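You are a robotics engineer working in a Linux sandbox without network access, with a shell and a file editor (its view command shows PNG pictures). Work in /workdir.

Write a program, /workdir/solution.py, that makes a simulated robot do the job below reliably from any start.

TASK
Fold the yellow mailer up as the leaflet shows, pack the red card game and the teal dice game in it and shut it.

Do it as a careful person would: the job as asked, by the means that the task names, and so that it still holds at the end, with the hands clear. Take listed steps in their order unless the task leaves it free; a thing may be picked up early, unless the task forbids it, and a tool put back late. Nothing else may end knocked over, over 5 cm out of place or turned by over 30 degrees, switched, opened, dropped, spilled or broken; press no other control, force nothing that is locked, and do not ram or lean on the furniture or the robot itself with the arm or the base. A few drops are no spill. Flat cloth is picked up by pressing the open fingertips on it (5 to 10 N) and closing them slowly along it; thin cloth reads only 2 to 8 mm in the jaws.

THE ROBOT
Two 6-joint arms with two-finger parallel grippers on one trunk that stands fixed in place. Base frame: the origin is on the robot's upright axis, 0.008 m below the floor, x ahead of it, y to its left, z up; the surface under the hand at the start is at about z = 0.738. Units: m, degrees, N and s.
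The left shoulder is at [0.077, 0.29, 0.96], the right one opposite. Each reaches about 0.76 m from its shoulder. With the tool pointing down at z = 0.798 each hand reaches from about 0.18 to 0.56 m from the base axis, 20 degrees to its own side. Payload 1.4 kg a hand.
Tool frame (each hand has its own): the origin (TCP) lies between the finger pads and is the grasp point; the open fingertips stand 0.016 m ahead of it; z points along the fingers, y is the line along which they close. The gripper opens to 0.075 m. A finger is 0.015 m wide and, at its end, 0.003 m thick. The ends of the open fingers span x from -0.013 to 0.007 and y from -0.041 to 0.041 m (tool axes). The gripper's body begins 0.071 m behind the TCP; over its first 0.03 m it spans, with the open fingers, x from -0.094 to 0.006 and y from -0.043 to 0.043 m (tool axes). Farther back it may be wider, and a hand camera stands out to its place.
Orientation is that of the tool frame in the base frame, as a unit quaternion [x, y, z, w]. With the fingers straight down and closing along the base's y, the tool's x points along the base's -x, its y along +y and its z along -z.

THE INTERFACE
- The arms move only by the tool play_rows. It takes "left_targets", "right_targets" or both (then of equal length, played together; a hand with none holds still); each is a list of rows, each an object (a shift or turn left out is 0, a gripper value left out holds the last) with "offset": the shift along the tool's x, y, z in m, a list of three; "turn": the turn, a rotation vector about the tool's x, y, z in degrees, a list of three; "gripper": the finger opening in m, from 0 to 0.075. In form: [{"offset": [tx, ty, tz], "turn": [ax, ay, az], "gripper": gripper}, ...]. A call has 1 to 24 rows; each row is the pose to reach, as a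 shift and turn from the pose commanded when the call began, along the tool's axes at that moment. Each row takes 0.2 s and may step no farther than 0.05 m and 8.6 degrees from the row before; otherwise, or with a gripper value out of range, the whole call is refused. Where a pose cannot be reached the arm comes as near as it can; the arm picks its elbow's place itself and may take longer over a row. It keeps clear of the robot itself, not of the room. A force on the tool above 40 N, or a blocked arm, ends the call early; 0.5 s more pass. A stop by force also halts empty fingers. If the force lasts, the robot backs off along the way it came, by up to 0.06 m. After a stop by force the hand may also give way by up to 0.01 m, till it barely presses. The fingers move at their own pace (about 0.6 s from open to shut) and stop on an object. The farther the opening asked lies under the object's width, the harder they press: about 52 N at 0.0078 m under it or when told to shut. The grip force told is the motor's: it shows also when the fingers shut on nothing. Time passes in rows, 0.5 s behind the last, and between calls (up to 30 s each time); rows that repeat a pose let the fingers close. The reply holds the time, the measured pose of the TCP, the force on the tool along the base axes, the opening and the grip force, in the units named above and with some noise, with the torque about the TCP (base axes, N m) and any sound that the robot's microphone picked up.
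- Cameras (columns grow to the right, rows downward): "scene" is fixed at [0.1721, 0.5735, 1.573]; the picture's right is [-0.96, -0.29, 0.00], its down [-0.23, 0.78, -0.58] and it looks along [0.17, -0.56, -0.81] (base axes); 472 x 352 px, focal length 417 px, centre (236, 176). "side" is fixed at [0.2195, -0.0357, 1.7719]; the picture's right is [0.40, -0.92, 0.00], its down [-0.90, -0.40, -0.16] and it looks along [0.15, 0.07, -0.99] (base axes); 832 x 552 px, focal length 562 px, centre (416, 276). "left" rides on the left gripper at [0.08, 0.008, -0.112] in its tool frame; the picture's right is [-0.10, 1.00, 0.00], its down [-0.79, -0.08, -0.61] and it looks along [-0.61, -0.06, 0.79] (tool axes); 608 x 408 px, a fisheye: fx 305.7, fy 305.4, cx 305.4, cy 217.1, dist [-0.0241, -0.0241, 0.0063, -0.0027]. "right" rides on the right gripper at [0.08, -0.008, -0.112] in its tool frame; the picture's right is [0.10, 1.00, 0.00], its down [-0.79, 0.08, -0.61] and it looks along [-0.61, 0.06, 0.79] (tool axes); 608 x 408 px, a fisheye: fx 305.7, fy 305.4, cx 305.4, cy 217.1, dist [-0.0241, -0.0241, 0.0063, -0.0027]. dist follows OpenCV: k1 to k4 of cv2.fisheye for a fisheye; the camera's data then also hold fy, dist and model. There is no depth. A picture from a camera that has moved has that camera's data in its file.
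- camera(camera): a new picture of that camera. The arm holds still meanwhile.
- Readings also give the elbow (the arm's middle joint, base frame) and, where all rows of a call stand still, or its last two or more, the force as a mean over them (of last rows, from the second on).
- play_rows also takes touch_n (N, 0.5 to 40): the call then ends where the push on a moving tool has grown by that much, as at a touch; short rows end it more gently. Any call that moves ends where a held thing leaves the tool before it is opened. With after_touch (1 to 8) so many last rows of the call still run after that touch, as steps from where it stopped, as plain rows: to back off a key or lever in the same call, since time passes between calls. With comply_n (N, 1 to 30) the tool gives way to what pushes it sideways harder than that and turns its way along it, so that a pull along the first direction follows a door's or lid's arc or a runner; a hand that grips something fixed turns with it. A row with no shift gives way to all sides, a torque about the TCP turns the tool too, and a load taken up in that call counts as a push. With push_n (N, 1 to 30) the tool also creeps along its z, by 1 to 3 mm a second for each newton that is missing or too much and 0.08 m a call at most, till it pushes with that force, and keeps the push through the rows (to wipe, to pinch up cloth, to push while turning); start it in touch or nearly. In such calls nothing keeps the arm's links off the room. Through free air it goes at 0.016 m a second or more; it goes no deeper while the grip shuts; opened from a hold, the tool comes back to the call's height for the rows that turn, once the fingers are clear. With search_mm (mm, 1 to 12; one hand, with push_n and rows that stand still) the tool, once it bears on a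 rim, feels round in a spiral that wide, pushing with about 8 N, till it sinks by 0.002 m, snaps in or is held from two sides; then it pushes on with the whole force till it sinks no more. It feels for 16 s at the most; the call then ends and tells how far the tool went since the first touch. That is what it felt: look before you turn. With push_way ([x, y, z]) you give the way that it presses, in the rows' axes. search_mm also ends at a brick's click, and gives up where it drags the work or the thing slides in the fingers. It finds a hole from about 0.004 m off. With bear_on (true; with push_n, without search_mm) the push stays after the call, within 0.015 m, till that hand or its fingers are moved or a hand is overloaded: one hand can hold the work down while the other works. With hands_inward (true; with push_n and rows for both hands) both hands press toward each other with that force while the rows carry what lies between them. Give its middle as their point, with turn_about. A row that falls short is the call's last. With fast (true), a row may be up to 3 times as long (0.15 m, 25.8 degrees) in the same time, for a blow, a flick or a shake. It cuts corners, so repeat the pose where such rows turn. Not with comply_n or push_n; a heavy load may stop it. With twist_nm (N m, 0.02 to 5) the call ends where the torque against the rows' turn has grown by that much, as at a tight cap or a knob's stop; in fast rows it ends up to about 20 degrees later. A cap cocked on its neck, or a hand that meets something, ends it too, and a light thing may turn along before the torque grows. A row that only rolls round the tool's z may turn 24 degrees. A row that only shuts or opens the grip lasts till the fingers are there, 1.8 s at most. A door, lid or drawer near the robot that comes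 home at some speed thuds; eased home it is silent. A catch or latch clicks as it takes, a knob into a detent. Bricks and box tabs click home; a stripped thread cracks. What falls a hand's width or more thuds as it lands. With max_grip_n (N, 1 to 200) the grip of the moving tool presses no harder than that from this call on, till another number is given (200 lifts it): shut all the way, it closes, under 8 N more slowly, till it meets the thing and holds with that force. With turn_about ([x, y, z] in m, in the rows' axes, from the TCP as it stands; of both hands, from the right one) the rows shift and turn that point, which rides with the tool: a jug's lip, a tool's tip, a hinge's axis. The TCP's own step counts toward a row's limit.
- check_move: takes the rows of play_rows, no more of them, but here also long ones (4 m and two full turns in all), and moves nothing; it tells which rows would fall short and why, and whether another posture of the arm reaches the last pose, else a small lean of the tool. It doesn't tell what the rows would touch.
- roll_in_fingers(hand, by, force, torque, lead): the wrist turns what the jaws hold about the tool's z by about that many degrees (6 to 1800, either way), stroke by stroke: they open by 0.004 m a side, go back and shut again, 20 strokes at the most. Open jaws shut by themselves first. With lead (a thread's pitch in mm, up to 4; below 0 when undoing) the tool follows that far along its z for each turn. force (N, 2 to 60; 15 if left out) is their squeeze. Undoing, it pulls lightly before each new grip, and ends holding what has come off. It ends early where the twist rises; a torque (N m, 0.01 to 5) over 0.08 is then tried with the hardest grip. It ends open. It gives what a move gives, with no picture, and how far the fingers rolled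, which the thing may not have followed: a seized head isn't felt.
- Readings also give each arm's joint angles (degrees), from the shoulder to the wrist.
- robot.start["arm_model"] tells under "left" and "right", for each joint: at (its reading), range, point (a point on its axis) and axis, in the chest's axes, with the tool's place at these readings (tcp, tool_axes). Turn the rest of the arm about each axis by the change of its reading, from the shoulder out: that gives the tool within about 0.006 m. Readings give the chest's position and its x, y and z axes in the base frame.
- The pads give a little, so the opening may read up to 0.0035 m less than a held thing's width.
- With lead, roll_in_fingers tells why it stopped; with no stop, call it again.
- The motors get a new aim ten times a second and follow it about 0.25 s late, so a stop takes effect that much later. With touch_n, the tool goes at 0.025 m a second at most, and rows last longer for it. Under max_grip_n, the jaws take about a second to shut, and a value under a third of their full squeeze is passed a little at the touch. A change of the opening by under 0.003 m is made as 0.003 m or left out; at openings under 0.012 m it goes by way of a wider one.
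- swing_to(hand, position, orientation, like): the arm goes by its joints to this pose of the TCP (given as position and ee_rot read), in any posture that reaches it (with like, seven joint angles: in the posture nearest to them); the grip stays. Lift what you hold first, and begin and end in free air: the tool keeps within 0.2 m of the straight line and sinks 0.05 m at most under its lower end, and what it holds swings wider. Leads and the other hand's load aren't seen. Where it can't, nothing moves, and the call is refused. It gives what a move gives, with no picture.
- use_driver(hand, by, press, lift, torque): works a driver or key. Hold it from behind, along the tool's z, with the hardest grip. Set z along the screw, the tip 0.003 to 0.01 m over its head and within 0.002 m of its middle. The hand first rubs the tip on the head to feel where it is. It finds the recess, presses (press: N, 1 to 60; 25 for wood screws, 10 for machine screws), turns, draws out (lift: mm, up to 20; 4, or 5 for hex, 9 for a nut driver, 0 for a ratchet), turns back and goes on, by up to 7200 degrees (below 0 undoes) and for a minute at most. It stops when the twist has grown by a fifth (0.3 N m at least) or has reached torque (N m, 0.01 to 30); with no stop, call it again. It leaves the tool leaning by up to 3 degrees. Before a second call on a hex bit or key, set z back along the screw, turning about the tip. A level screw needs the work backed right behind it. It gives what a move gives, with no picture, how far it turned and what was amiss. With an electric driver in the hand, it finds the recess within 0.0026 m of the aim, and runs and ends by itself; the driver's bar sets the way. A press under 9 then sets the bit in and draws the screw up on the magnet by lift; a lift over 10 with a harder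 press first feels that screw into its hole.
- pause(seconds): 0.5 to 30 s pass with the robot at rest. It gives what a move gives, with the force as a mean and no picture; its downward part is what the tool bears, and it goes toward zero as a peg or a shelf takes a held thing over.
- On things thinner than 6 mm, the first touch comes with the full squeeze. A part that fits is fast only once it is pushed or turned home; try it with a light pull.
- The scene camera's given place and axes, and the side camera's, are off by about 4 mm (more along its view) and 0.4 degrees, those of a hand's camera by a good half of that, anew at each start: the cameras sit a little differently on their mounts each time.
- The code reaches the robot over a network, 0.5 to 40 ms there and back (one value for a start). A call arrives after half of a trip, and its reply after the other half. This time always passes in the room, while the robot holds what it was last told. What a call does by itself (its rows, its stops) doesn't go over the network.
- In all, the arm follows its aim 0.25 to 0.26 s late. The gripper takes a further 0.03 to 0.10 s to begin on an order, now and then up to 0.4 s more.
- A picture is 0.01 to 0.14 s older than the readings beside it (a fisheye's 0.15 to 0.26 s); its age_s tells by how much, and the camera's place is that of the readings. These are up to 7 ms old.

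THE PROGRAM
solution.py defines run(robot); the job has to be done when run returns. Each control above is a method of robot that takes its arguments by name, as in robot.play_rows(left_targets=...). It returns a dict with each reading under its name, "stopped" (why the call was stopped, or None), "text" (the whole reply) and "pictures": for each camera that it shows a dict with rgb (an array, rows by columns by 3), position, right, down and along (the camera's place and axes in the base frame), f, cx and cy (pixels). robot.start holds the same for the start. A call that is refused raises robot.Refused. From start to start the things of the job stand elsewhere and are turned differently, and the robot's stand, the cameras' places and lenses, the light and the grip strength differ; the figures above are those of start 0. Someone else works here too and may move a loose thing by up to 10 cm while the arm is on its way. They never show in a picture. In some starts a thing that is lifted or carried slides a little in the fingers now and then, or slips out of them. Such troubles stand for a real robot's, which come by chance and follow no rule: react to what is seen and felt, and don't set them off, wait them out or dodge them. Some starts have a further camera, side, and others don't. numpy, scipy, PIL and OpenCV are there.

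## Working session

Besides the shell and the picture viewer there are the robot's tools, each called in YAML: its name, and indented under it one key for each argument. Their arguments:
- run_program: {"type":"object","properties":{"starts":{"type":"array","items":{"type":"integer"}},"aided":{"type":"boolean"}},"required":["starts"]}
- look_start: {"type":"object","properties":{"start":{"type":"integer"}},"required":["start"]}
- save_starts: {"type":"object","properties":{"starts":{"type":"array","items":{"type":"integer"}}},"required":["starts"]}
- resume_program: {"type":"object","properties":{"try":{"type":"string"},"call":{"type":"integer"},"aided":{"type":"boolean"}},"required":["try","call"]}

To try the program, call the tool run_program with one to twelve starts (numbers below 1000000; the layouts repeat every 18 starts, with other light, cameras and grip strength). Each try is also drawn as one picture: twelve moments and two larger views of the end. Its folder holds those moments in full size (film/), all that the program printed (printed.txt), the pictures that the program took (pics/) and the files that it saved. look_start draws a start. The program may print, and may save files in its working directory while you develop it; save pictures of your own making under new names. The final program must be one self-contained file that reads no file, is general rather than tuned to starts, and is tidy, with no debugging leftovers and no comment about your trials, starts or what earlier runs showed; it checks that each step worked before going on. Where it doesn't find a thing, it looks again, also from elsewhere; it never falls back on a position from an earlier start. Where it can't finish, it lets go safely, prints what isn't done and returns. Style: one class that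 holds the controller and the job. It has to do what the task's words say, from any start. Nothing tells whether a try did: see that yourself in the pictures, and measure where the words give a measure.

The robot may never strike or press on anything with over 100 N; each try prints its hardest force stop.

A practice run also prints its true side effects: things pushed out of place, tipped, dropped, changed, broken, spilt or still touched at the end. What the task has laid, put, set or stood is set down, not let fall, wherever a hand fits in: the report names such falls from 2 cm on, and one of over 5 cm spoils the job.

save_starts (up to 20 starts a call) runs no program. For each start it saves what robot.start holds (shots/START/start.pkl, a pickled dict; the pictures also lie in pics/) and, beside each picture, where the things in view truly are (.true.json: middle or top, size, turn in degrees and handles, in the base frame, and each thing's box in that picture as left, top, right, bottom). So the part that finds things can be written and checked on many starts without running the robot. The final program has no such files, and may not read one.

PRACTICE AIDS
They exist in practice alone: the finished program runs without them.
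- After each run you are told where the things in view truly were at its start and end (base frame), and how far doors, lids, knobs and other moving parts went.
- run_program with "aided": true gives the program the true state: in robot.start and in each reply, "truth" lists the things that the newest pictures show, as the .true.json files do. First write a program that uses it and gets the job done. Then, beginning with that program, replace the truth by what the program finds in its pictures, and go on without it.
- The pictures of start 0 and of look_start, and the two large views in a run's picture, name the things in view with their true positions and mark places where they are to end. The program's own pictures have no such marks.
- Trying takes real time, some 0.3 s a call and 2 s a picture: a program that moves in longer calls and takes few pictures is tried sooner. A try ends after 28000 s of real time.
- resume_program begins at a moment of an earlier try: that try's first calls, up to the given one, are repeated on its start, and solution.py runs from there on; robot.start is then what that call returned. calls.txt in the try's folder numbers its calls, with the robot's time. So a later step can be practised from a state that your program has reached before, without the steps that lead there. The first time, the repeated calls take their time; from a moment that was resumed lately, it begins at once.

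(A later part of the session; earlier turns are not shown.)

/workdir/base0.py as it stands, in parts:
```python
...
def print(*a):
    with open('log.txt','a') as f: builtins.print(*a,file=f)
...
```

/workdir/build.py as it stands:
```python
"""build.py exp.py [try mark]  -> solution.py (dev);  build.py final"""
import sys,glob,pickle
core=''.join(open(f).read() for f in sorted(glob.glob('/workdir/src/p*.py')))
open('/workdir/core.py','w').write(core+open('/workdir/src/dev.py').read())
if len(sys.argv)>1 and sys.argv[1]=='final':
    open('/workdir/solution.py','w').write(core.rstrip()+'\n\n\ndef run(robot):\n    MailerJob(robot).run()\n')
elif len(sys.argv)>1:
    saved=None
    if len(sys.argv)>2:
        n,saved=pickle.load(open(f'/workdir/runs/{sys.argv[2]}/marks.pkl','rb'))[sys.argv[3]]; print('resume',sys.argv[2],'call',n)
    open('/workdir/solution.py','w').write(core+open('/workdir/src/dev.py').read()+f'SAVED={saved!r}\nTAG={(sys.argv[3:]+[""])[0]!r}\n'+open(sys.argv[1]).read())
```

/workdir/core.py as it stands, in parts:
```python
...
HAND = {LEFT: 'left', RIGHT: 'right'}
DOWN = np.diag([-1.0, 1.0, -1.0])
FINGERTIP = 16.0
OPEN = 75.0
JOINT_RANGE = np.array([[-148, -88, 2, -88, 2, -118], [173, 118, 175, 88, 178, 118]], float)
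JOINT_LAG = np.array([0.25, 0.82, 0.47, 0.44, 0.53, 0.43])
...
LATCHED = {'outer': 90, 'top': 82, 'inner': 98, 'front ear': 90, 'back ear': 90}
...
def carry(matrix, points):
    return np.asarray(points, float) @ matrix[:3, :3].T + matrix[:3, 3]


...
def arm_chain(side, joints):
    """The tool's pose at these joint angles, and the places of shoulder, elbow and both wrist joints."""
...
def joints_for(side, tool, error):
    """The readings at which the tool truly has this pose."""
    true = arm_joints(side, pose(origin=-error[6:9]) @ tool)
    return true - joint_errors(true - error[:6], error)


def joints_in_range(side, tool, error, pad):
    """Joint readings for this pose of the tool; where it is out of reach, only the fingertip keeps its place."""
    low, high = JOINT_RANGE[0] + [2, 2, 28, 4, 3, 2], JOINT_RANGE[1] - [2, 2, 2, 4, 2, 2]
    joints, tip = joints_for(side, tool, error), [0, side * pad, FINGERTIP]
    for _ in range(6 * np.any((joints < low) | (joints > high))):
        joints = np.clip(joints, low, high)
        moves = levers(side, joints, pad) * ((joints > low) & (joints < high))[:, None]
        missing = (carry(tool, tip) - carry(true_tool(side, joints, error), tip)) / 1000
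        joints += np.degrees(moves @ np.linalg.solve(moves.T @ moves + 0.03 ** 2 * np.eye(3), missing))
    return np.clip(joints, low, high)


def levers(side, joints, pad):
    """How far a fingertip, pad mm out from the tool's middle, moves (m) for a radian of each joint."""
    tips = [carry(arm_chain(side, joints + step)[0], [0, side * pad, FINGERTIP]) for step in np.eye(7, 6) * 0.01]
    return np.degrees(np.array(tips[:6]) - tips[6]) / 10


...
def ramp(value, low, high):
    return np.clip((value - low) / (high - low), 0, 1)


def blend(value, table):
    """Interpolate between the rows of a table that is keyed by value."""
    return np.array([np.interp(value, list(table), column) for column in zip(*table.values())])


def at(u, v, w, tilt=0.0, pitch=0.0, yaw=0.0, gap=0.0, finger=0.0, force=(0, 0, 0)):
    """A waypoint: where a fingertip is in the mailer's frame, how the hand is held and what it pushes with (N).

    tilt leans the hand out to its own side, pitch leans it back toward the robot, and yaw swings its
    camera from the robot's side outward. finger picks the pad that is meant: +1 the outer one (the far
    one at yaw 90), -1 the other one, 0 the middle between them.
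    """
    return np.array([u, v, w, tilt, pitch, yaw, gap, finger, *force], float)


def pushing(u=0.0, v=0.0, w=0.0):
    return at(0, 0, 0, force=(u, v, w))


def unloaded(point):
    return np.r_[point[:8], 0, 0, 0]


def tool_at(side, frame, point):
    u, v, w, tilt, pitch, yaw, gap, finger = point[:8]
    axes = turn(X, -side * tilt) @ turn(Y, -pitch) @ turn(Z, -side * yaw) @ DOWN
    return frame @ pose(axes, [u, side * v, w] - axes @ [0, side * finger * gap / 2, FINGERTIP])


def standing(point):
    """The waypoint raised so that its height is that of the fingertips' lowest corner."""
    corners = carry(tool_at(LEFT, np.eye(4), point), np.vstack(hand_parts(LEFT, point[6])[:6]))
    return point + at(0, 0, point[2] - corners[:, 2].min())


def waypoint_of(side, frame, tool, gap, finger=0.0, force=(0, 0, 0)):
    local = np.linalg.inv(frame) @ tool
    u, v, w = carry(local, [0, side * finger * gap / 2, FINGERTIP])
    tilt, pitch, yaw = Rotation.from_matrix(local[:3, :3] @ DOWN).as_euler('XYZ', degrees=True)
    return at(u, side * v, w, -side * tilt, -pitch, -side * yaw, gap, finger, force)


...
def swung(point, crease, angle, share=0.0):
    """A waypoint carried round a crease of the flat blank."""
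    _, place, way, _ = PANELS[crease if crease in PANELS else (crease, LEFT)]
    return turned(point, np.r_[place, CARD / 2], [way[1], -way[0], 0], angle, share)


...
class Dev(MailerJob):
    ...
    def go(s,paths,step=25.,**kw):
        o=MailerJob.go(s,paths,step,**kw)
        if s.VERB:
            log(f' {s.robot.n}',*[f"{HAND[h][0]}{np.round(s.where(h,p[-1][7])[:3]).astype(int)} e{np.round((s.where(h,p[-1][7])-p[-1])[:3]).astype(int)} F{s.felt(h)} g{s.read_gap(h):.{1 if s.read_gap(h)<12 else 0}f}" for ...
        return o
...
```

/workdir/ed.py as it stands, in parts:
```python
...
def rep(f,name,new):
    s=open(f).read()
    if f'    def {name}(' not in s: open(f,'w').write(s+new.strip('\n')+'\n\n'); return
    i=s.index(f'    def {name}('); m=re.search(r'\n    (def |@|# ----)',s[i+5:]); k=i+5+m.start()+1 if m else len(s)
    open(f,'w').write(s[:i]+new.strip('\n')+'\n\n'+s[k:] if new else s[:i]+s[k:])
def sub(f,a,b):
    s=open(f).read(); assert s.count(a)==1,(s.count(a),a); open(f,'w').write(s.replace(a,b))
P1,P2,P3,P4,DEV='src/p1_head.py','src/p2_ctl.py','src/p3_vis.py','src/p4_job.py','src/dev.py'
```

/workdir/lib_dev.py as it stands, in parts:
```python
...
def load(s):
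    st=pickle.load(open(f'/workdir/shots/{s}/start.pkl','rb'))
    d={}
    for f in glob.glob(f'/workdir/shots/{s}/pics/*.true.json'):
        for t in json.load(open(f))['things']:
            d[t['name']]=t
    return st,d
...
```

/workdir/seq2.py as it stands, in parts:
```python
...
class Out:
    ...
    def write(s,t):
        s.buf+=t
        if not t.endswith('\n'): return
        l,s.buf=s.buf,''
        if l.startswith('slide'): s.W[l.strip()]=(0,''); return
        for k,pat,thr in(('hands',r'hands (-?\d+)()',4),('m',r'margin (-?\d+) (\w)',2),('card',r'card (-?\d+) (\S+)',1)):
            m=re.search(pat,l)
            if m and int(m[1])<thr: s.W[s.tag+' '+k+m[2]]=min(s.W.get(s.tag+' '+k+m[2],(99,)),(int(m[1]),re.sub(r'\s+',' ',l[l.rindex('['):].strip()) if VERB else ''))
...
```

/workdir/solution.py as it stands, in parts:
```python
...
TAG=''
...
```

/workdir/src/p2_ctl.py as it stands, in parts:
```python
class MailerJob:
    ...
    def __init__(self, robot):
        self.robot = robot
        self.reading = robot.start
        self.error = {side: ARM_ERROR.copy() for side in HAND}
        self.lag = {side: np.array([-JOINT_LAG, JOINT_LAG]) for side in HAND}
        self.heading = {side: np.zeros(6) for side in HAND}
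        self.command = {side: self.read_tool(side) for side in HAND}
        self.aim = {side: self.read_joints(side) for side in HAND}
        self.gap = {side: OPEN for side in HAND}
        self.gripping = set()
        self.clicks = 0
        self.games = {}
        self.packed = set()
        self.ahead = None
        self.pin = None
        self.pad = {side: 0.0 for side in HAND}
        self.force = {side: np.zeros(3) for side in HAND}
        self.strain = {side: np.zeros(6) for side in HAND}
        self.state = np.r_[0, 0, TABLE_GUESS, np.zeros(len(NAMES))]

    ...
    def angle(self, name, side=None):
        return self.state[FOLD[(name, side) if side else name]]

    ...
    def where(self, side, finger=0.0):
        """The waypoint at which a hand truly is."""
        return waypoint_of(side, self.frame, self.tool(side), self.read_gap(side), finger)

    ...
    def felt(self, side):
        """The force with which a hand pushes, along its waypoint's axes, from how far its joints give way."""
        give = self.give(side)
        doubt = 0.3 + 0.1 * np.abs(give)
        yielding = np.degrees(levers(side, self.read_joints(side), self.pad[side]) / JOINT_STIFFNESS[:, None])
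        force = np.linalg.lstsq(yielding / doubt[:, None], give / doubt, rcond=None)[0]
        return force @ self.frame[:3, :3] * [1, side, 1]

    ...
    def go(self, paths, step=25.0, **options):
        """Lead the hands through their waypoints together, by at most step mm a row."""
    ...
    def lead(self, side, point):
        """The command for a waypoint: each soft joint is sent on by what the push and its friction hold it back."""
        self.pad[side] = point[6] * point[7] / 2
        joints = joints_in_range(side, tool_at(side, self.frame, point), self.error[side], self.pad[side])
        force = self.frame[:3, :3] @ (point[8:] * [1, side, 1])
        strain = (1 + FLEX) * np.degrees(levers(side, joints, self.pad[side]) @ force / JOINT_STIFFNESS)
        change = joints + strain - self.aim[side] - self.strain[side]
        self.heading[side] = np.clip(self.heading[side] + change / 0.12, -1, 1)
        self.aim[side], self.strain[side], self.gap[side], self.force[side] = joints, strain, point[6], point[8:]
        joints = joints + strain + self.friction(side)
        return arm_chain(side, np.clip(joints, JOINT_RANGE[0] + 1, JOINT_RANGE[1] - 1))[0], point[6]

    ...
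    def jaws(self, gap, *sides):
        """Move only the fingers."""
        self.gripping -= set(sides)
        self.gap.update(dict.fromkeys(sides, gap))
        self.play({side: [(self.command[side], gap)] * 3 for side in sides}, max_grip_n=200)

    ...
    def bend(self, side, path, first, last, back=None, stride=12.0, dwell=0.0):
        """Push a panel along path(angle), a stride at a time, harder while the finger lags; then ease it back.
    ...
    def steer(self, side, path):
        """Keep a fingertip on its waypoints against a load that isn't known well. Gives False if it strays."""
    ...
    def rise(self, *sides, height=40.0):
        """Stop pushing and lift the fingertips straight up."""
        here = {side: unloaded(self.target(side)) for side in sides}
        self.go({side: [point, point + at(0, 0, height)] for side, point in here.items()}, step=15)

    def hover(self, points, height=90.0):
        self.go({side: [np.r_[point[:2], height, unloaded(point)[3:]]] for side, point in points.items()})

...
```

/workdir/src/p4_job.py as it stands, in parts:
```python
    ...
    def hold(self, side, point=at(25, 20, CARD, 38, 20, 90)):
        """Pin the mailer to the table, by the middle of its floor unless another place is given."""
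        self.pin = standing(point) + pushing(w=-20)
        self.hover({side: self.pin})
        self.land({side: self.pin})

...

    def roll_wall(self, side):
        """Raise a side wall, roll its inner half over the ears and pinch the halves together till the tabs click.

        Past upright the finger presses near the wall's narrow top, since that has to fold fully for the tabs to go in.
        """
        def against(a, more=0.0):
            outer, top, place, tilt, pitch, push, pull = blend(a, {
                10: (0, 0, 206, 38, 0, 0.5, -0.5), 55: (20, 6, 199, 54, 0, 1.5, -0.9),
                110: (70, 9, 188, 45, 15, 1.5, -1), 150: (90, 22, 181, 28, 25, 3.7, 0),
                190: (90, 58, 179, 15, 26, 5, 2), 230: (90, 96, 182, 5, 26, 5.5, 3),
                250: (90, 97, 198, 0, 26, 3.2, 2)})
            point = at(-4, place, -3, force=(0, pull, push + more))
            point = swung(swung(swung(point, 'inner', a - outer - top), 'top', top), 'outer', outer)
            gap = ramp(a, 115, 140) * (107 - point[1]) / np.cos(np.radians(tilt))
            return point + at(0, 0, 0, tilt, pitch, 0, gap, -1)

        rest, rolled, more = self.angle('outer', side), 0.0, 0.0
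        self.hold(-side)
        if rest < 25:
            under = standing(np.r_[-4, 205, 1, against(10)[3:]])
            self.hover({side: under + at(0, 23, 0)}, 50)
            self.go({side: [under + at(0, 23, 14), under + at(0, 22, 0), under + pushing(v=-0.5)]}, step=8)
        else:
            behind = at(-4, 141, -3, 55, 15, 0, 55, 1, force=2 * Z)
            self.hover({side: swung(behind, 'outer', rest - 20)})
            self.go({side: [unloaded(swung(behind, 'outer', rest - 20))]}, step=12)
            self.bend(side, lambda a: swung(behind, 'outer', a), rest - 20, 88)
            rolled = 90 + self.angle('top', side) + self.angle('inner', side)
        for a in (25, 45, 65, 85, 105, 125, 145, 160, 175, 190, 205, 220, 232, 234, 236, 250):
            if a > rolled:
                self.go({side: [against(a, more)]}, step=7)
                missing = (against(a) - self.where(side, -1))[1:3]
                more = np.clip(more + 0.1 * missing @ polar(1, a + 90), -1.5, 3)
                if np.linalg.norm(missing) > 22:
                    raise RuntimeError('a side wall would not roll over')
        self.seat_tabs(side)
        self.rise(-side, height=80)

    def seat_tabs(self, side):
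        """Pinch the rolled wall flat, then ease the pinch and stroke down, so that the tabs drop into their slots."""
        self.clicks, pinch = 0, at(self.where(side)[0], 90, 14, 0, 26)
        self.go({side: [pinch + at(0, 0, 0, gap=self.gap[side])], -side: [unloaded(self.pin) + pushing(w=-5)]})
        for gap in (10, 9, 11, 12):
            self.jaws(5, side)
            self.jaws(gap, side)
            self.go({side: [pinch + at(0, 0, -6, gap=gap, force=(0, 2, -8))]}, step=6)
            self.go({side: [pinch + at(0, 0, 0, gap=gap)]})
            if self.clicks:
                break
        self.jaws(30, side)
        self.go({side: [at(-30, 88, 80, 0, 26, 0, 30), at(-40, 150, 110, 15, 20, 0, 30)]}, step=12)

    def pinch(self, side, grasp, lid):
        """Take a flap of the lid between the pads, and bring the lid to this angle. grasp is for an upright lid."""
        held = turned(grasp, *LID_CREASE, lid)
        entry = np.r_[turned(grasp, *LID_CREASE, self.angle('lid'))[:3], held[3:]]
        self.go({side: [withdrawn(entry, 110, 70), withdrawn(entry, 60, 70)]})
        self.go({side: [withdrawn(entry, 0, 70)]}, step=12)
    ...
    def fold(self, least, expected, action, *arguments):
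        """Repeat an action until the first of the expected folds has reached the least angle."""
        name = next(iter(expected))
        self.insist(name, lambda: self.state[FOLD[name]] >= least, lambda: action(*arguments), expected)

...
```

```bash
cd /workdir; diff <(sed -n '/def roll_wall/,/def pinch/p' src_059/p4_job.py) <(sed -n '/def roll_wall/,/def pinch/p' src/p4_job.py)
```

```text
4c4
<         Past upright the finger also pulls the inner half along, or the wall's narrow top would stay unfolded.
---
>         Past upright the finger presses near the wall's narrow top, since that has to fold fully for the tabs to go in.
8,11c8,11
<                 10: (0, 0, 204, 54, 0, 0.5, -0.5), 55: (20, 6, 200, 54, 0, 1.5, -0.9),
<                 110: (70, 9, 191, 45, 15, 1.5, -0.7), 150: (90, 18, 187, 28, 25, 3.5, 1),
<                 190: (90, 54, 187, 15, 26, 4.2, 2.5), 230: (90, 92, 190, 5, 26, 4.2, 2.5),
<                 250: (90, 96, 200, 0, 26, 3.2, 2)})
---
>                 10: (0, 0, 206, 38, 0, 0.5, -0.5), 55: (20, 6, 199, 54, 0, 1.5, -0.9),
>                 110: (70, 9, 188, 45, 15, 1.5, -1), 150: (90, 22, 181, 28, 25, 3.7, 0),
>                 190: (90, 58, 179, 15, 26, 5, 2), 230: (90, 96, 182, 5, 26, 5.5, 3),
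>                 250: (90, 97, 198, 0, 26, 3.2, 2)})
14c14
<             gap = ramp(a, 115, 140) * (108 - point[1]) / np.cos(np.radians(tilt))
---
>             gap = ramp(a, 115, 140) * (107 - point[1]) / np.cos(np.radians(tilt))
17,25c17,37
<         under, more = standing(np.r_[-4, 204, 1, against(10)[3:]]), 0.0
<         self.hover({side: under + at(0, 18, 0)}, 50)
<         self.go({side: [under + at(0, 18, 14), under + at(0, 16, 1), under + pushing(v=-0.5)]}, step=8)
<         for a in (25, 45, 65, 85, 105, 125, 145, 160, 175, 190, 205, 220, 235, 250):
<             self.go({side: [against(a, more)]}, step=7)
<             behind = (against(a) - self.where(side, -1))[1:3]
<             more = np.clip(more + 0.1 * behind @ polar(1, a + 90), -1, 3)
<             if np.linalg.norm(behind) > 22:
<                 raise RuntimeError('a side wall would not roll over')
---
>         rest, rolled, more = self.angle('outer', side), 0.0, 0.0
>         self.hold(-side)
>         if rest < 25:
>             under = standing(np.r_[-4, 205, 1, against(10)[3:]])
>             self.hover({side: under + at(0, 23, 0)}, 50)
>             self.go({side: [under + at(0, 23, 14), under + at(0, 22, 0), under + pushing(v=-0.5)]}, step=8)
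>         else:
>             behind = at(-4, 141, -3, 55, 15, 0, 55, 1, force=2 * Z)
>             self.hover({side: swung(behind, 'outer', rest - 20)})
>             self.go({side: [unloaded(swung(behind, 'outer', rest - 20))]}, step=12)
>             self.bend(side, lambda a: swung(behind, 'outer', a), rest - 20, 88)
>             rolled = 90 + self.angle('top', side) + self.angle('inner', side)
>         for a in (25, 45, 65, 85, 105, 125, 145, 160, 175, 190, 205, 220, 232, 234, 236, 250):
>             if a > rolled:
>                 self.go({side: [against(a, more)]}, step=7)
>                 missing = (against(a) - self.where(side, -1))[1:3]
>                 more = np.clip(more + 0.1 * missing @ polar(1, a + 90), -1.5, 3)
>                 if np.linalg.norm(missing) > 22:
>                     raise RuntimeError('a side wall would not roll over')
>         self.seat_tabs(side)
>         self.rise(-side, height=80)
```

```bash
cd /workdir && python tr.py 062_start0 346 360 -1 -1; python tr.py 062_start12 543 551 -1 -1; python - <<'E'
import pickle
for t in pickle.load(open('runs/062_start12/trace.pkl','rb')):
    if 389<=t['n']<=399: print(t['n'],t['h'],t['ft'],round(t['gap'],1))
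E
grep -n "^39[78]" runs/062_start12/calls.txt | cut -c1-400; cat ed.py
```

```text
Ro90' [383.3  12.8 736.2   0.5]
347 r -6 107 132 54 15 0 e -2 2 -3 F 0 0 0 g55 M=376 12 740 1 0
348 r -7 109 66 54 15 -1 e -3 4 -2 F 0 0 0 g55 lid=-25
349 r -7 96 83 56 15 1 e -3 -2 6 F 0 -1 1 g55
350 r -7 86 89 55 15 0 e -3 1 0 F 0 -1 1 g55 Ro=63
351 r -7 76 92 54 15 0 e -3 2 0 F 0 -2 0 g55 Ro=75 Rfe=87 Rbe=87
352 r -7 70 93 54 15 0 e -3 2 -1 F 0 -2 0 g55 Ro=83
353 r -5 69 94 55 15 0 e -1 1 0 F 0 -2 0 g55 Ro=85 Rbe=89
354 r -9 59 59 13 25 0 e -5 -7 1 F 0 0 -6 g43 Ri=91 Rt=25 back=89 Rbe=115
355 r -9 56 57 10 25 1 e -5 -10 7 F 0 2 -6 g42 Ri=96 Rt=20 Rfe=89 Ro=87 back=91 Rbe=118
356 r -9 55 56 8 24 1 e -5 -12 12 F 0 4 -7 g41 Ri=100 Rt=17 Ro=88 Rbe=120
357 r -9 55 55 8 25 1 e -5 -12 14 F 0 5 -7 g41
358 r -9 55 55 7 24 1 e -5 -12 16 F 0 5 -7 g41 Rbe=119
359 r -9 55 54 5 24 1 e -5 -14 29 F 0 5 -4 g40 Ri=107 Rt=12
360 r -12 55 53 5 24 1 e -3 1 -1 F 0 0 0 g40 Rbe=116
Ro90' [415.9 -10.1 722.8  -2.8]
543 r -6 107 132 54 15 -1 e -2 2 -3 F 0 0 0 g55 M=421 -11 722 -3 0
544 r -4 107 68 55 15 -1 e 0 2 0 F 0 0 0 g55 Rbe=87
545 r 1 94 89 57 15 2 e 5 -4 11 F 0 -1 1 g55
546 r -2 81 92 55 16 0 e 2 1 1 F 0 -1 0 g55 Ro=68
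547 r -3 69 93 55 15 0 e 1 1 0 F 0 -1 0 g55 Ro=82 Rfe=89 Rbe=89
548 r -9 67 63 10 23 0 e -5 3 12 F 0 1 -6 g46 Ri=109 Rt=9 Ro=70 Rfe=132 back=91 Rbe=132 front=91
549 r -8 64 63 8 23 -1 e -4 -1 20 F 0 3 -6 g45 Ro=73 Rfe=134 Rbe=135
550 r -8 63 64 8 23 -1 e -4 -2 22 F 0 5 -7 g45
551 r -8 65 64 8 23 -1 e 0 2 0 F 0 0 0 g45 Ri=91 Rt=24 Ro=74 Rfe=89 Rbe=89
389 1 [-3.6, 2.7, 3.5] 39.0
390 1 [-3.5, 3.4, 3.3] 39.0
391 1 [2.8, -2.3, -0.3] 39.0
391 -1 [-1.1, 0.2, 4.9] 0.0
392 1 [2.5, -0.7, 0.3] 9.0
393 1 [1.2, 0.0, -0.1] 10.5
394 1 [0.2, -3.6, 12.3] 10.9
395 1 [-0.1, 1.2, -3.3] 10.5
396 1 [-1.8, 2.4, -2.9] 8.6
397 1 [-2.0, 2.8, -1.5] 9.0
398 1 [1.4, -0.6, 0.6] 9.4
399 -1 [-1.9, -1.7, -2.3] 0.0
397:397 586.8 s play_rows
398:398 588.5 s play_rows
import re
def rep(f,name,new):
    s=open(f).read()
    if f'    def {name}(' not in s: open(f,'w').write(s+new.strip('\n')+'\n\n'); return
    i=s.index(f'    def {name}('); m=re.search(r'\n    (def |@|# ----)',s[i+5:]); k=i+5+m.start()+1 if m else len(s)
    open(f,'w').write(s[:i]+new.strip('\n')+'\n\n'+s[k:] if new else s[:i]+s[k:])
def sub(f,a,b):
    s=open(f).read(); assert s.count(a)==1,(s.count(a),a); open(f,'w').write(s.replace(a,b))
P1,P2,P3,P4,DEV='src/p1_head.py','src/p2_ctl.py','src/p3_vis.py','src/p4_job.py','src/dev.py'
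```

```bash
cd /workdir && cp -r src src_062
python - <<'E'
from ed import *
sub(P1,"FINGERTIP = 16.0\n","FINGERTIP = 16.0\nPALM = 2\n")
sub(P1,'''def joints_in_range(side, tool, error, pad):
    """Joint readings for this pose of the tool; where it is out of reach, only the fingertip keeps its place."""''','''def joints_in_range(side, tool, error, tip):
    """Joint readings for this pose of the tool; where it is out of reach, only the point tip keeps its place."""''')
sub(P1,"joints, tip = joints_for(side, tool, error), [0, side * pad, FINGERTIP]","joints = joints_for(side, tool, error)")
sub(P1,"levers(side, joints, pad) * (","levers(side, joints, tip) * (")
sub(P1,'''def levers(side, joints, pad):
    """How far a fingertip, pad mm out from the tool's middle, moves (m) for a radian of each joint."""
    tips = [carry(arm_chain(side, joints + step)[0], [0, side * pad, FINGERTIP]) for step in np.eye(7, 6) * 0.01]''','''def levers(side, joints, tip):
    """How far a point of the tool moves (m) for a radian of each joint."""
    tips = [carry(arm_chain(side, joints + step)[0], tip) for step in np.eye(7, 6) * 0.01]''')
sub(P1,"-1 the other one, 0 the middle between them.","-1 the other one, 0 the middle between them, or PALM, the far edge of the hand's body.")
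sub(P1,'''def tool_at(''','''def contact(side, gap, finger):
    return [-88, 0, -68] if finger == PALM else [0, side * finger * gap / 2, FINGERTIP]


def tool_at(''')
sub(P1,"axes @ [0, side * finger * gap / 2, FINGERTIP])","axes @ contact(side, gap, finger))")
sub(P1,"carry(local, [0, side * finger * gap / 2, FINGERTIP])","carry(local, contact(side, gap, finger))")
sub(P2,"self.pad[side] = point[6] * point[7] / 2\n","tip = contact(side, *point[6:8])\n")
sub(P2,"self.error[side], self.pad[side])","self.error[side], tip)")
sub(P2,"levers(side, joints, self.pad[side])","levers(side, joints, tip)")
sub(P2,"        self.pad = {side: 0.0 for side in HAND}\n","")
rep(P2,'felt','')
sub(DEV," F{s.felt(h)}"," ft{np.round(s.reading[HAND[h]+'_ft_force']).astype(int)}")
rep(P4,'seat_tabs','''
    def seat_tabs(self, side):
        """Pinch the rolled wall flat, then ease the pinch and press its top with the palm till the tabs click home."""
        pinch, press = at(-48, 90, 25, 0, -19), at(55, 90, 64, 0, -19, 0, 11, PALM)
        self.clicks = 0
        self.go({side: [at(self.where(side)[0], 90, 18, 0, 26, 0, self.gap[side])]})
        self.jaws(18, side)
        self.go({side: [pinch + at(0, 0, 0, gap=18)]}, step=8)
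        self.go({-side: [unloaded(self.pin) + pushing(w=-5)]})
        for force in (16, 24, 30):
            self.jaws(5, side)
            self.jaws(press[6], side)
            self.go({side: [press, press + pushing(0, 2, -force)]}, step=8)
            self.go({side: [press]})
            if self.clicks:
                break
        self.jaws(30, side)
        self.go({side: [at(-45, 88, 80, 0, 0, 0, 30), at(-40, 150, 110, 15, 20, 0, 30)]}, step=12)
''')
E
cat > e15.py <<'E'
def experiment(j):
    Dev.LIMIT=1; Dev.VSTEP=('Ro','Lo'); side=1 if TAG[0]=='L' else -1
    j.fold(80, {(name, side): LATCHED[name] for name in ('outer', 'top', 'inner')}, j.roll_wall, side)
E
grep -n "pad" fake.py seq2.py dry.py opt.py | head; cat fake.py; cat d.sh; cat seq2.py
```

```text
"""fake.py exp.py try mark : dry run, prints per call the least hand-hand clearance (commanded) and joint/keep-out margin"""
import sys,os
from dry import *
import core,inspect
SKIP=dict(crease_back_ear=['back ear'],crease_front_ear=['front ear'],crease_wing=['wing','tuck'],crease_tuck=['tuck'],seat_tabs=['outer','top','inner','front ear','back ear'],roll_wall=['outer','top','inner','front ear','back ear'])
def allpts(side,T,gap): return carry(T,np.vstack(list(clouds(side,gap).values())))
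def between(T,g):
    A,B=allpts(1,T[1],g[1]),allpts(-1,T[-1],g[-1]); a,b=armpts(1,arm_joints(1,T[1])),armpts(-1,arm_joints(-1,T[-1])); tB,tb=cKDTree(B),cKDTree(b)
    return min(tB.query(A)[0].min(),tB.query(a)[0].min()-38,tb.query(A)[0].min()-38,tb.query(a)[0].min()-76)
class Fake(Dev):
    agree=1; THR=20
    def read_tool(s,side): return arm_chain(side,s.aim[side])[0] if hasattr(s,'aim') else tool_at(side,np.eye(4),at(300,130,990))
    def read_gap(s,side): return s.gap[side]
    def give(s,side): return np.zeros(6)
    def mark(s,n): print('mark',n)
    def learn_lag(s,*a): pass
    true={1:[],-1:[]}; CTHR=8
    def lead(s,h,p): 
        T=tool_at(h,s.frame,p); s.true[h].append((T,p[6])); o=Dev.lead(s,h,p); d=np.linalg.norm(difference(T,true_tool(h,s.aim[h],s.error[h]))[3:])
        if d>2.5: print('call',s.robot.n,'margin %.0f X'%-d,np.round(p[:7]).astype(int))
        return o
    def tlook(s,subject=(10,0,30),eye=(-120,240,270)): s.go({h:[viewpoint(eye,subject)] for h in HAND},step=40)
    def play(s,plan,**kw):
        s.robot.n+=1; d=[];m=[]
        for k in range(len(next(iter(plan.values())))):
            for h in plan: s.command[h]=plan[h][k][0]; m.append(jmargin(h,s.command[h])[0])
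            if k%2==0 or k==len(plan[h])-1: d.append(between(s.command,s.gap))
        m=np.min(m,0); fn={f.function for f in inspect.stack(0)}
        for h in plan:
            skip=['floor']
            if fn&{'crease_back','lift_lid','shut_lid'}: skip+=[n for n in NAMES if hangs_on(n,'back')]
            if 'crease_front' in fn: skip+=[n for n in NAMES if hangs_on(n,'front')]
            for f,ns in SKIP.items():
                if f in fn: skip+=[n if n in PANELS else (n,h) for n in ns]
            keep=~np.isin(LAB,[NAMES.index(n) for n in skip]); C=card(s.state); keep&=C[:,2]>s.state[2]+5; w=(99,)
            t=cKDTree(np.vstack([C[keep],[0,0,0]])); lb=np.r_[LAB[keep],0]
            for k,(T,g) in list(enumerate(s.true[h]))[::-2]:
                L=np.vstack(list(clouds(h,g).values())); P=carry(T,L[L[:,2]<-5]); e,i=t.query(P); A=armpts(h,arm_joints(h,T)); ea,ia=t.query(A); B=carry(T,L[L[:,2]<-40])
                w=min(w,(e.min()-1.5,short(NAMES[lb[i[e.argmin()]]]),k),(ea.min()-35,'arm-'+short(NAMES[lb[ia[ea.argmin()]]]),k),(B[:,2].min()-s.state[2]-8,'table',k))
            if w[0]<s.CTHR: print('call',s.robot.n,HAND[h],'card %.0f %s row %d'%w,[f for f in fn if f in dir(MailerJob) and f not in('go','play')],np.round(s.target(h)[:7]).astype(int))
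            s.true[h]=[]
        if min(d)<s.THR or m.min()<5: print('call',s.robot.n,'hands %.0f at %d/%d'%(min(d),np.argmin(d),len(d)),'margin %.0f'%m.min(),'bsepyrC'[m.argmin()],*[np.round(s.target(h)[:7]).astype(int) for h in plan])
        return True
class R:
    start=__import__('collections').defaultdict(float); Refused=Exception
    def pause(s,**k): return {'time':0}
def fake(run=None,mark=None):
    return Fake(R(),pickle.load(open(f'runs/{run}/marks.pkl','rb'))[mark][1] if run else None)
core.log=lambda *a:None
import collections
def true_angles(r): return collections.defaultdict(lambda:90)
if __name__=='__main__':
    j=fake(*sys.argv[2:4]); j.tag=sys.argv[3]; log=core.log; tframe=lambda j:None
    if len(sys.argv)>4: Fake.THR=float(sys.argv[4])
    exec(open(sys.argv[1]).read()); experiment(j)
def gapto(side,p,st,skip=('floor',)):
    T=tool_at(side,mailer_frame(st),p); keep=~np.isin(LAB,[NAMES.index(n) for n in skip]); t=cKDTree(card(st)[keep])
    return min(t.query(allpts(side,T,p[6]))[0].min(),t.query(armpts(side,arm_joints(side,T)))[0].min()-33)-1.5
def cmd(j,side,p): j.heading[side][:]=0; return j.lead(side,p)[0]
python build.py; (python seq2.py $1 $3 > /tmp/a &  python seq2.py $2 $3 > /tmp/b; wait); cat /tmp/a /tmp/b | sed -E 's/(; [LR]be card[LR]w |; [LR]fe cardfront -1|; ([LR]w|tuck) cardlid -1|; slide card[^ ]* -?[0-9]*)(\[[^]]*\])?//g'
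from fake import *
import json
class F2(Fake):
    def snap(s,*h): return [None]*len(h)
    def measure(s,views,exp):
        st=s.state.copy()
        for k,a in exp.items(): st[FOLD[k]]=a
        return st,1
    def sight_game(s,v,c): return s.G[c]
    def grip(s,f,*h):
        if f==14: s.gap[h[0]]=51
        elif f>20: s.gap[h[0]]=2.2
    def check_games(s,v): s.packed.add(s.what)
    def insist(s,what,*a): s.what=what; sys.stdout.tag=short(what); MailerJob.insist(s,what,*a)
    def look(s,e=None): MailerJob.look(s,e)
    def back_off(s): raise
    def slide(s,g): sys.stdout.tag='slide'; print('slide',np.round(g)); MailerJob.slide(s,g)
class Out:
    tag=''; buf=''; W={}
    def flush(s): pass
    def write(s,t):
        s.buf+=t
        if not t.endswith('\n'): return
        l,s.buf=s.buf,''
        if l.startswith('slide'): s.W[l.strip()]=(0,''); return
        for k,pat,thr in(('hands',r'hands (-?\d+)()',4),('m',r'margin (-?\d+) (\w)',2),('card',r'card (-?\d+) (\S+)',1)):
            m=re.search(pat,l)
            if m and int(m[1])<thr: s.W[s.tag+' '+k+m[2]]=min(s.W.get(s.tag+' '+k+m[2],(99,)),(int(m[1]),re.sub(r'\s+',' ',l[l.rindex('['):].strip()) if VERB else ''))
VERB='-v' in sys.argv
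for i in [int(a) for a in sys.argv[1:] if a!='-v'] or range(18):
    T={t['name']:t for c in('scene','side','left','right') for t in json.load(open(f'shots/{i}/pics/000_{c}.true.json'))['things']}
    m=T['yellow mailer']; j=F2(R()); j.state=mk(*1000*np.array(m['centre'][:2]),(m['yaw']+180)%180-90,1000*m['foot_top_z'][0])
    j.G={c:dict(pose=pose(turn(Z,t['yaw']),1000*np.array(t['centre'])),size=np.array(GAMES[c]),misfit=1) for c in GAMES for n,t in T.items() if n.startswith(c)}
    for h in HAND: j.aim[h]=joints_for(h,tool_at(h,pose(origin=[0,0,732]),at(450,140,80,30,0,-20)),j.error[h]); j.command[h]=j.read_tool(h)
    sys.stdout=o=Out(); o.W={}
    try: j.find_games(*GAMES); j.look(); j.raise_ends(); j.raise_sides(); j.pack_games(); j.close()
    finally: sys.stdout=sys.__stdout__
    print(i,np.round(np.array(m['centre'][:2])*1000),'; '.join(f'{k} {v[0] or ""}{v[1]}' for k,v in o.W.items()),flush=True)
```

```bash
cd /workdir && ./d.sh "3" "12" -v; python build.py e15.py 062_start0 Ro90
```

```text
3 [369. -66.] slide [334.  -5.  -0.] ; front mC -16[-93 50 3 24 3 91 75]; slide [385.  -5.  -0.] ; Lo cardarm-lid -34[-56 90 13 0 -19 0 11]; Lo cardarm-tuck -4[-40 150 110 15 20 0 30]; Ro cardarm-lid -34[-56 90 13 0 -19 0 11]; Ro cardarm-tuck -4[-40 150 110 15 20 0 30]
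12 [ 468. -151.] slide [416. -75.  -6.] ; back mX -18[168 151 44 68 0 25 70]; Lbe mX -31[ 90 172 90 66 -3 0 0]; Lo mX -33[-48 90 25 0 -19 0 18]; Lo cardarm-lid -34[-56 90 13 0 -19 0 11]; Lo hands 3[-43 86 22 -5 -12 33 11]; Lo cardarm-tuck -4[-40 150 110 15 20 0 30]; slide [416.   0.   0.] ; Ro cardarm-lid -34[-56 90 13 0 -19 0 11]; Ro cardarm-tuck -5[-40 150 110 15 20 0 30]
resume 062_start0 call 288
```

```bash
cd /workdir && python - <<'E'
from ed import *
sub(P1,"PALM = 2\n","")
sub(P1,", or PALM, the far edge of the hand's body.",".")
sub(P1,"def contact(side, gap, finger):\n    return [-88, 0, -68] if finger == PALM else [0, side * finger * gap / 2, FINGERTIP]","def fingertip(side, gap, finger):\n    return [0, side * finger * gap / 2, FINGERTIP]")
for f in (P1,P2):
    s=open(f).read().replace('contact(side','fingertip(side'); open(f,'w').write(s)
rep(P4,'roll_wall','''
    def roll_wall(self, side):
        """Raise a side wall, roll its inner half over the ears and seat its tabs.

        The wall's narrow top has to fold fully for the tabs to go in. So past upright the finger presses
        close to it and pulls along; a wall that has sprung back first has its top pressed down.
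        """
        def against(a):
            outer, top, place, tilt, pitch, push, pull = blend(a, {
                10: (0, 0, 206, 38, 0, 0.5, -0.5), 55: (16, 6, 197, 54, 0, 1.2, -0.9),
                110: (62, 8, 179, 45, 15, 1.7, -1.3), 132: (86, 8, 173, 37, 20, 2.2, -1.3),
                146: (90, 15, 173, 30, 24, 5.5, 2.5), 190: (90, 55, 173, 15, 26, 6, 3.5),
                232: (90, 97, 175, 5, 26, 5, 4), 250: (90, 97, 198, 0, 26, 3.2, 2)})
            point = at(-4, place, -3, force=(0, pull, push))
            point = swung(swung(swung(point, 'inner', a - outer - top), 'top', top), 'outer', outer)
            gap = ramp(a, 125, 146) * (103 - point[1]) / np.cos(np.radians(tilt))
            return point + at(0, 0, 0, tilt, pitch, 0, gap, -1)

        rest = self.angle('outer', side)
        self.hold(-side)
        if rest < 25:
            under = standing(np.r_[-4, 205, 1, against(10)[3:]])
            self.hover({side: under + at(0, 23, 0)}, 50)
            self.go({side: [under + at(0, 23, 14), under + at(0, 22, 0), under + pushing(v=-0.5)]}, step=8)
            if not (self.steer(side, map(against, (25, 45, 65, 85, 105, 118, 124, 125))) and self.bend(side, against, 132, 250, stride=7)):
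                raise RuntimeError('a side wall would not roll over')
        self.seat_tabs(side)
        self.rise(-side, height=80)
''')
rep(P4,'seat_tabs','''
    def seat_tabs(self, side):
        """Pinch the rolled wall flat, then ease the pinch and stroke down, so that the tabs drop into their slots."""
        self.clicks, pinch = 0, at(self.where(side)[0], 90, 14, 0, 26)
        self.go({side: [pinch + at(0, 0, 0, gap=self.gap[side])], -side: [unloaded(self.pin) + pushing(w=-5)]})
        for gap in (10, 9, 11, 12):
            self.jaws(5, side)
            self.jaws(gap, side)
            self.go({side: [pinch + at(0, 0, -6, gap=gap, force=(0, 2, -8))]}, step=6)
            self.go({side: [pinch + at(0, 0, 0, gap=gap)]})
            if self.clicks:
                break
        self.jaws(30, side)
        self.go({side: [at(-30, 88, 80, 0, 26, 0, 30), at(-40, 150, 110, 15, 20, 0, 30)]}, step=12)
''')
E
python build.py e15.py 062_start0 Ro90
```

```text
resume 062_start0 call 288
```

resume_program:
  try: "062_start0"
  call: 288
  aided: true

```text
start 0: the program ran to its end; ended at 482 s after 40 calls; force stops 1, the hardest at 40 N; side effects: none; picture: runs/063_start0/film.png
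truly, at the start (base frame, m): yellow mailer middle [0.271, -0.002, 0.74], turned -89.0 degrees; red card game middle [0.365, 0.346, 0.749], turned 164.0 degrees; yellow mailer inside top [0.275, -0.002, 0.741], turned -89.0 degrees; teal dice game middle [0.354, -0.275, 0.75], turned -86.0 degrees; yellow mailer right outer wall middle [0.273, -0.125, 0.74], turned to 0.0 degrees (shut 90.0, open 0.0); yellow mailer left outer wall middle [0.268, 0.121, 0.74], turned to 0.0 degrees (shut 90.0, open 0.0); yellow mailer left wall top middle [0.268, 0.153, 0.74], turned to 0.0 degrees (shut 90.0, open 0.0); yellow mailer left back ear middle [0.361, 0.118, 0.74], turned to 0.0 degrees (shut 90.0, open 0.0); yellow mailer left inner wall middle [0.267, 0.186, 0.74], turned to 0.0 degrees (shut 90.0, open 0.0); yellow mailer right wall top middle [0.274, -0.158, 0.74], turned to 0.0 degrees (shut 90.0, open 0.0); yellow mailer right front ear middle [0.181, -0.123, 0.74], turned to -0.0 degrees (shut 90.0, open 0.0); yellow mailer right inner wall middle [0.274, -0.191, 0.74], turned to 0.0 degrees (shut 90.0, open 0.0); yellow mailer right back ear middle [0.365, -0.119, 0.74], turned to 0.0 degrees (shut 90.0, open 0.0); yellow mailer front wall middle [0.177, -0.004, 0.74], turned to 0.0 degrees (shut 90.0, open 0.0); yellow mailer left front ear middle [0.176, 0.114, 0.74], turned to -0.0 degrees (shut 90.0, open 0.0); yellow mailer back wall middle [0.364, -0.001, 0.74], turned to -0.0 degrees (shut 90.0, open 0.0)
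truly, at the end (base frame, m): yellow mailer middle [0.334, -0.026, 0.74], turned -90.0 degrees; red card game middle [0.365, 0.346, 0.749], turned 164.0 degrees; yellow mailer inside top [0.338, -0.026, 0.741], turned -90.0 degrees; teal dice game middle [0.354, -0.275, 0.75], turned -86.0 degrees; yellow mailer left lid wing middle [0.44, 0.078, 0.852], turned to 9.2 degrees (shut 90.0, open 0.0); yellow mailer right inner wall middle [0.335, -0.128, 0.802], turned to 63.0 degrees (shut 90.0, open 0.0); yellow mailer right lid wing middle [0.444, -0.129, 0.85], turned to -0.0 degrees (shut 90.0, open 0.0); yellow mailer right wall top middle [0.335, -0.156, 0.789], turned to 47.7 degrees (shut 90.0, open 0.0); yellow mailer right front ear middle [0.296, -0.118, 0.771], turned to 85.9 degrees (shut 90.0, open 0.0); yellow mailer right outer wall middle [0.335, -0.138, 0.763], turned to 51.0 degrees (shut 90.0, open 0.0); yellow mailer right back ear middle [0.374, -0.118, 0.772], turned to 85.3 degrees (shut 90.0, open 0.0); yellow mailer lid middle [0.443, -0.026, 0.849], turned to -28.5 degrees (shut 90.0, open 0.0); yellow mailer left back ear middle [0.412, 0.091, 0.766], turned to -21.5 degrees (shut 90.0, open 0.0); yellow mailer left inner wall middle [0.333, 0.161, 0.748], turned to 16.9 degrees (shut 90.0, open 0.0); yellow mailer tuck flap middle [0.495, -0.025, 0.92], turned to 0.1 degrees (shut 90.0, open 0.0); yellow mailer front wall middle [0.267, -0.026, 0.769], turned to 84.5 degrees (shut 90.0, open 0.0)
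truly, parts that move: yellow mailer right outer wall turns from 90 (shut) to 0 (open) degrees: 0 at the start, -0.3 to 91.4 on the way, 51 at the end; yellow mailer left outer wall turns from 90 (shut) to 0 (open) degrees: 0 at the start, -0.1 to 3 on the way, 0.8 at the end; yellow mailer left wall top turns from 90 (shut) to 0 (open) degrees: 0 at the start, -1.7 to 5.5 on the way, -1 at the end; yellow mailer left back ear turns from 90 (shut) to 0 (open) degrees: 0 at the start, -51.8 to 0.1 on the way, -21.5 at the end; yellow mailer left inner wall turns from 90 (shut) to 0 (open) degrees: 0 at the start, -0.2 to 47.6 on the way, 16.9 at the end; yellow mailer right wall top turns from 90 (shut) to 0 (open) degrees: 0 at the start, -1.1 to 89.7 on the way, 47.7 at the end; yellow mailer right front ear turns from 90 (shut) to 0 (open) degrees: -0 at the start, -24.8 to 167 on the way, 85.9 at the end; yellow mailer right inner wall turns from 90 (shut) to 0 (open) degrees: 0 at the start, 0 to 111.5 on the way, 63 at the end
```

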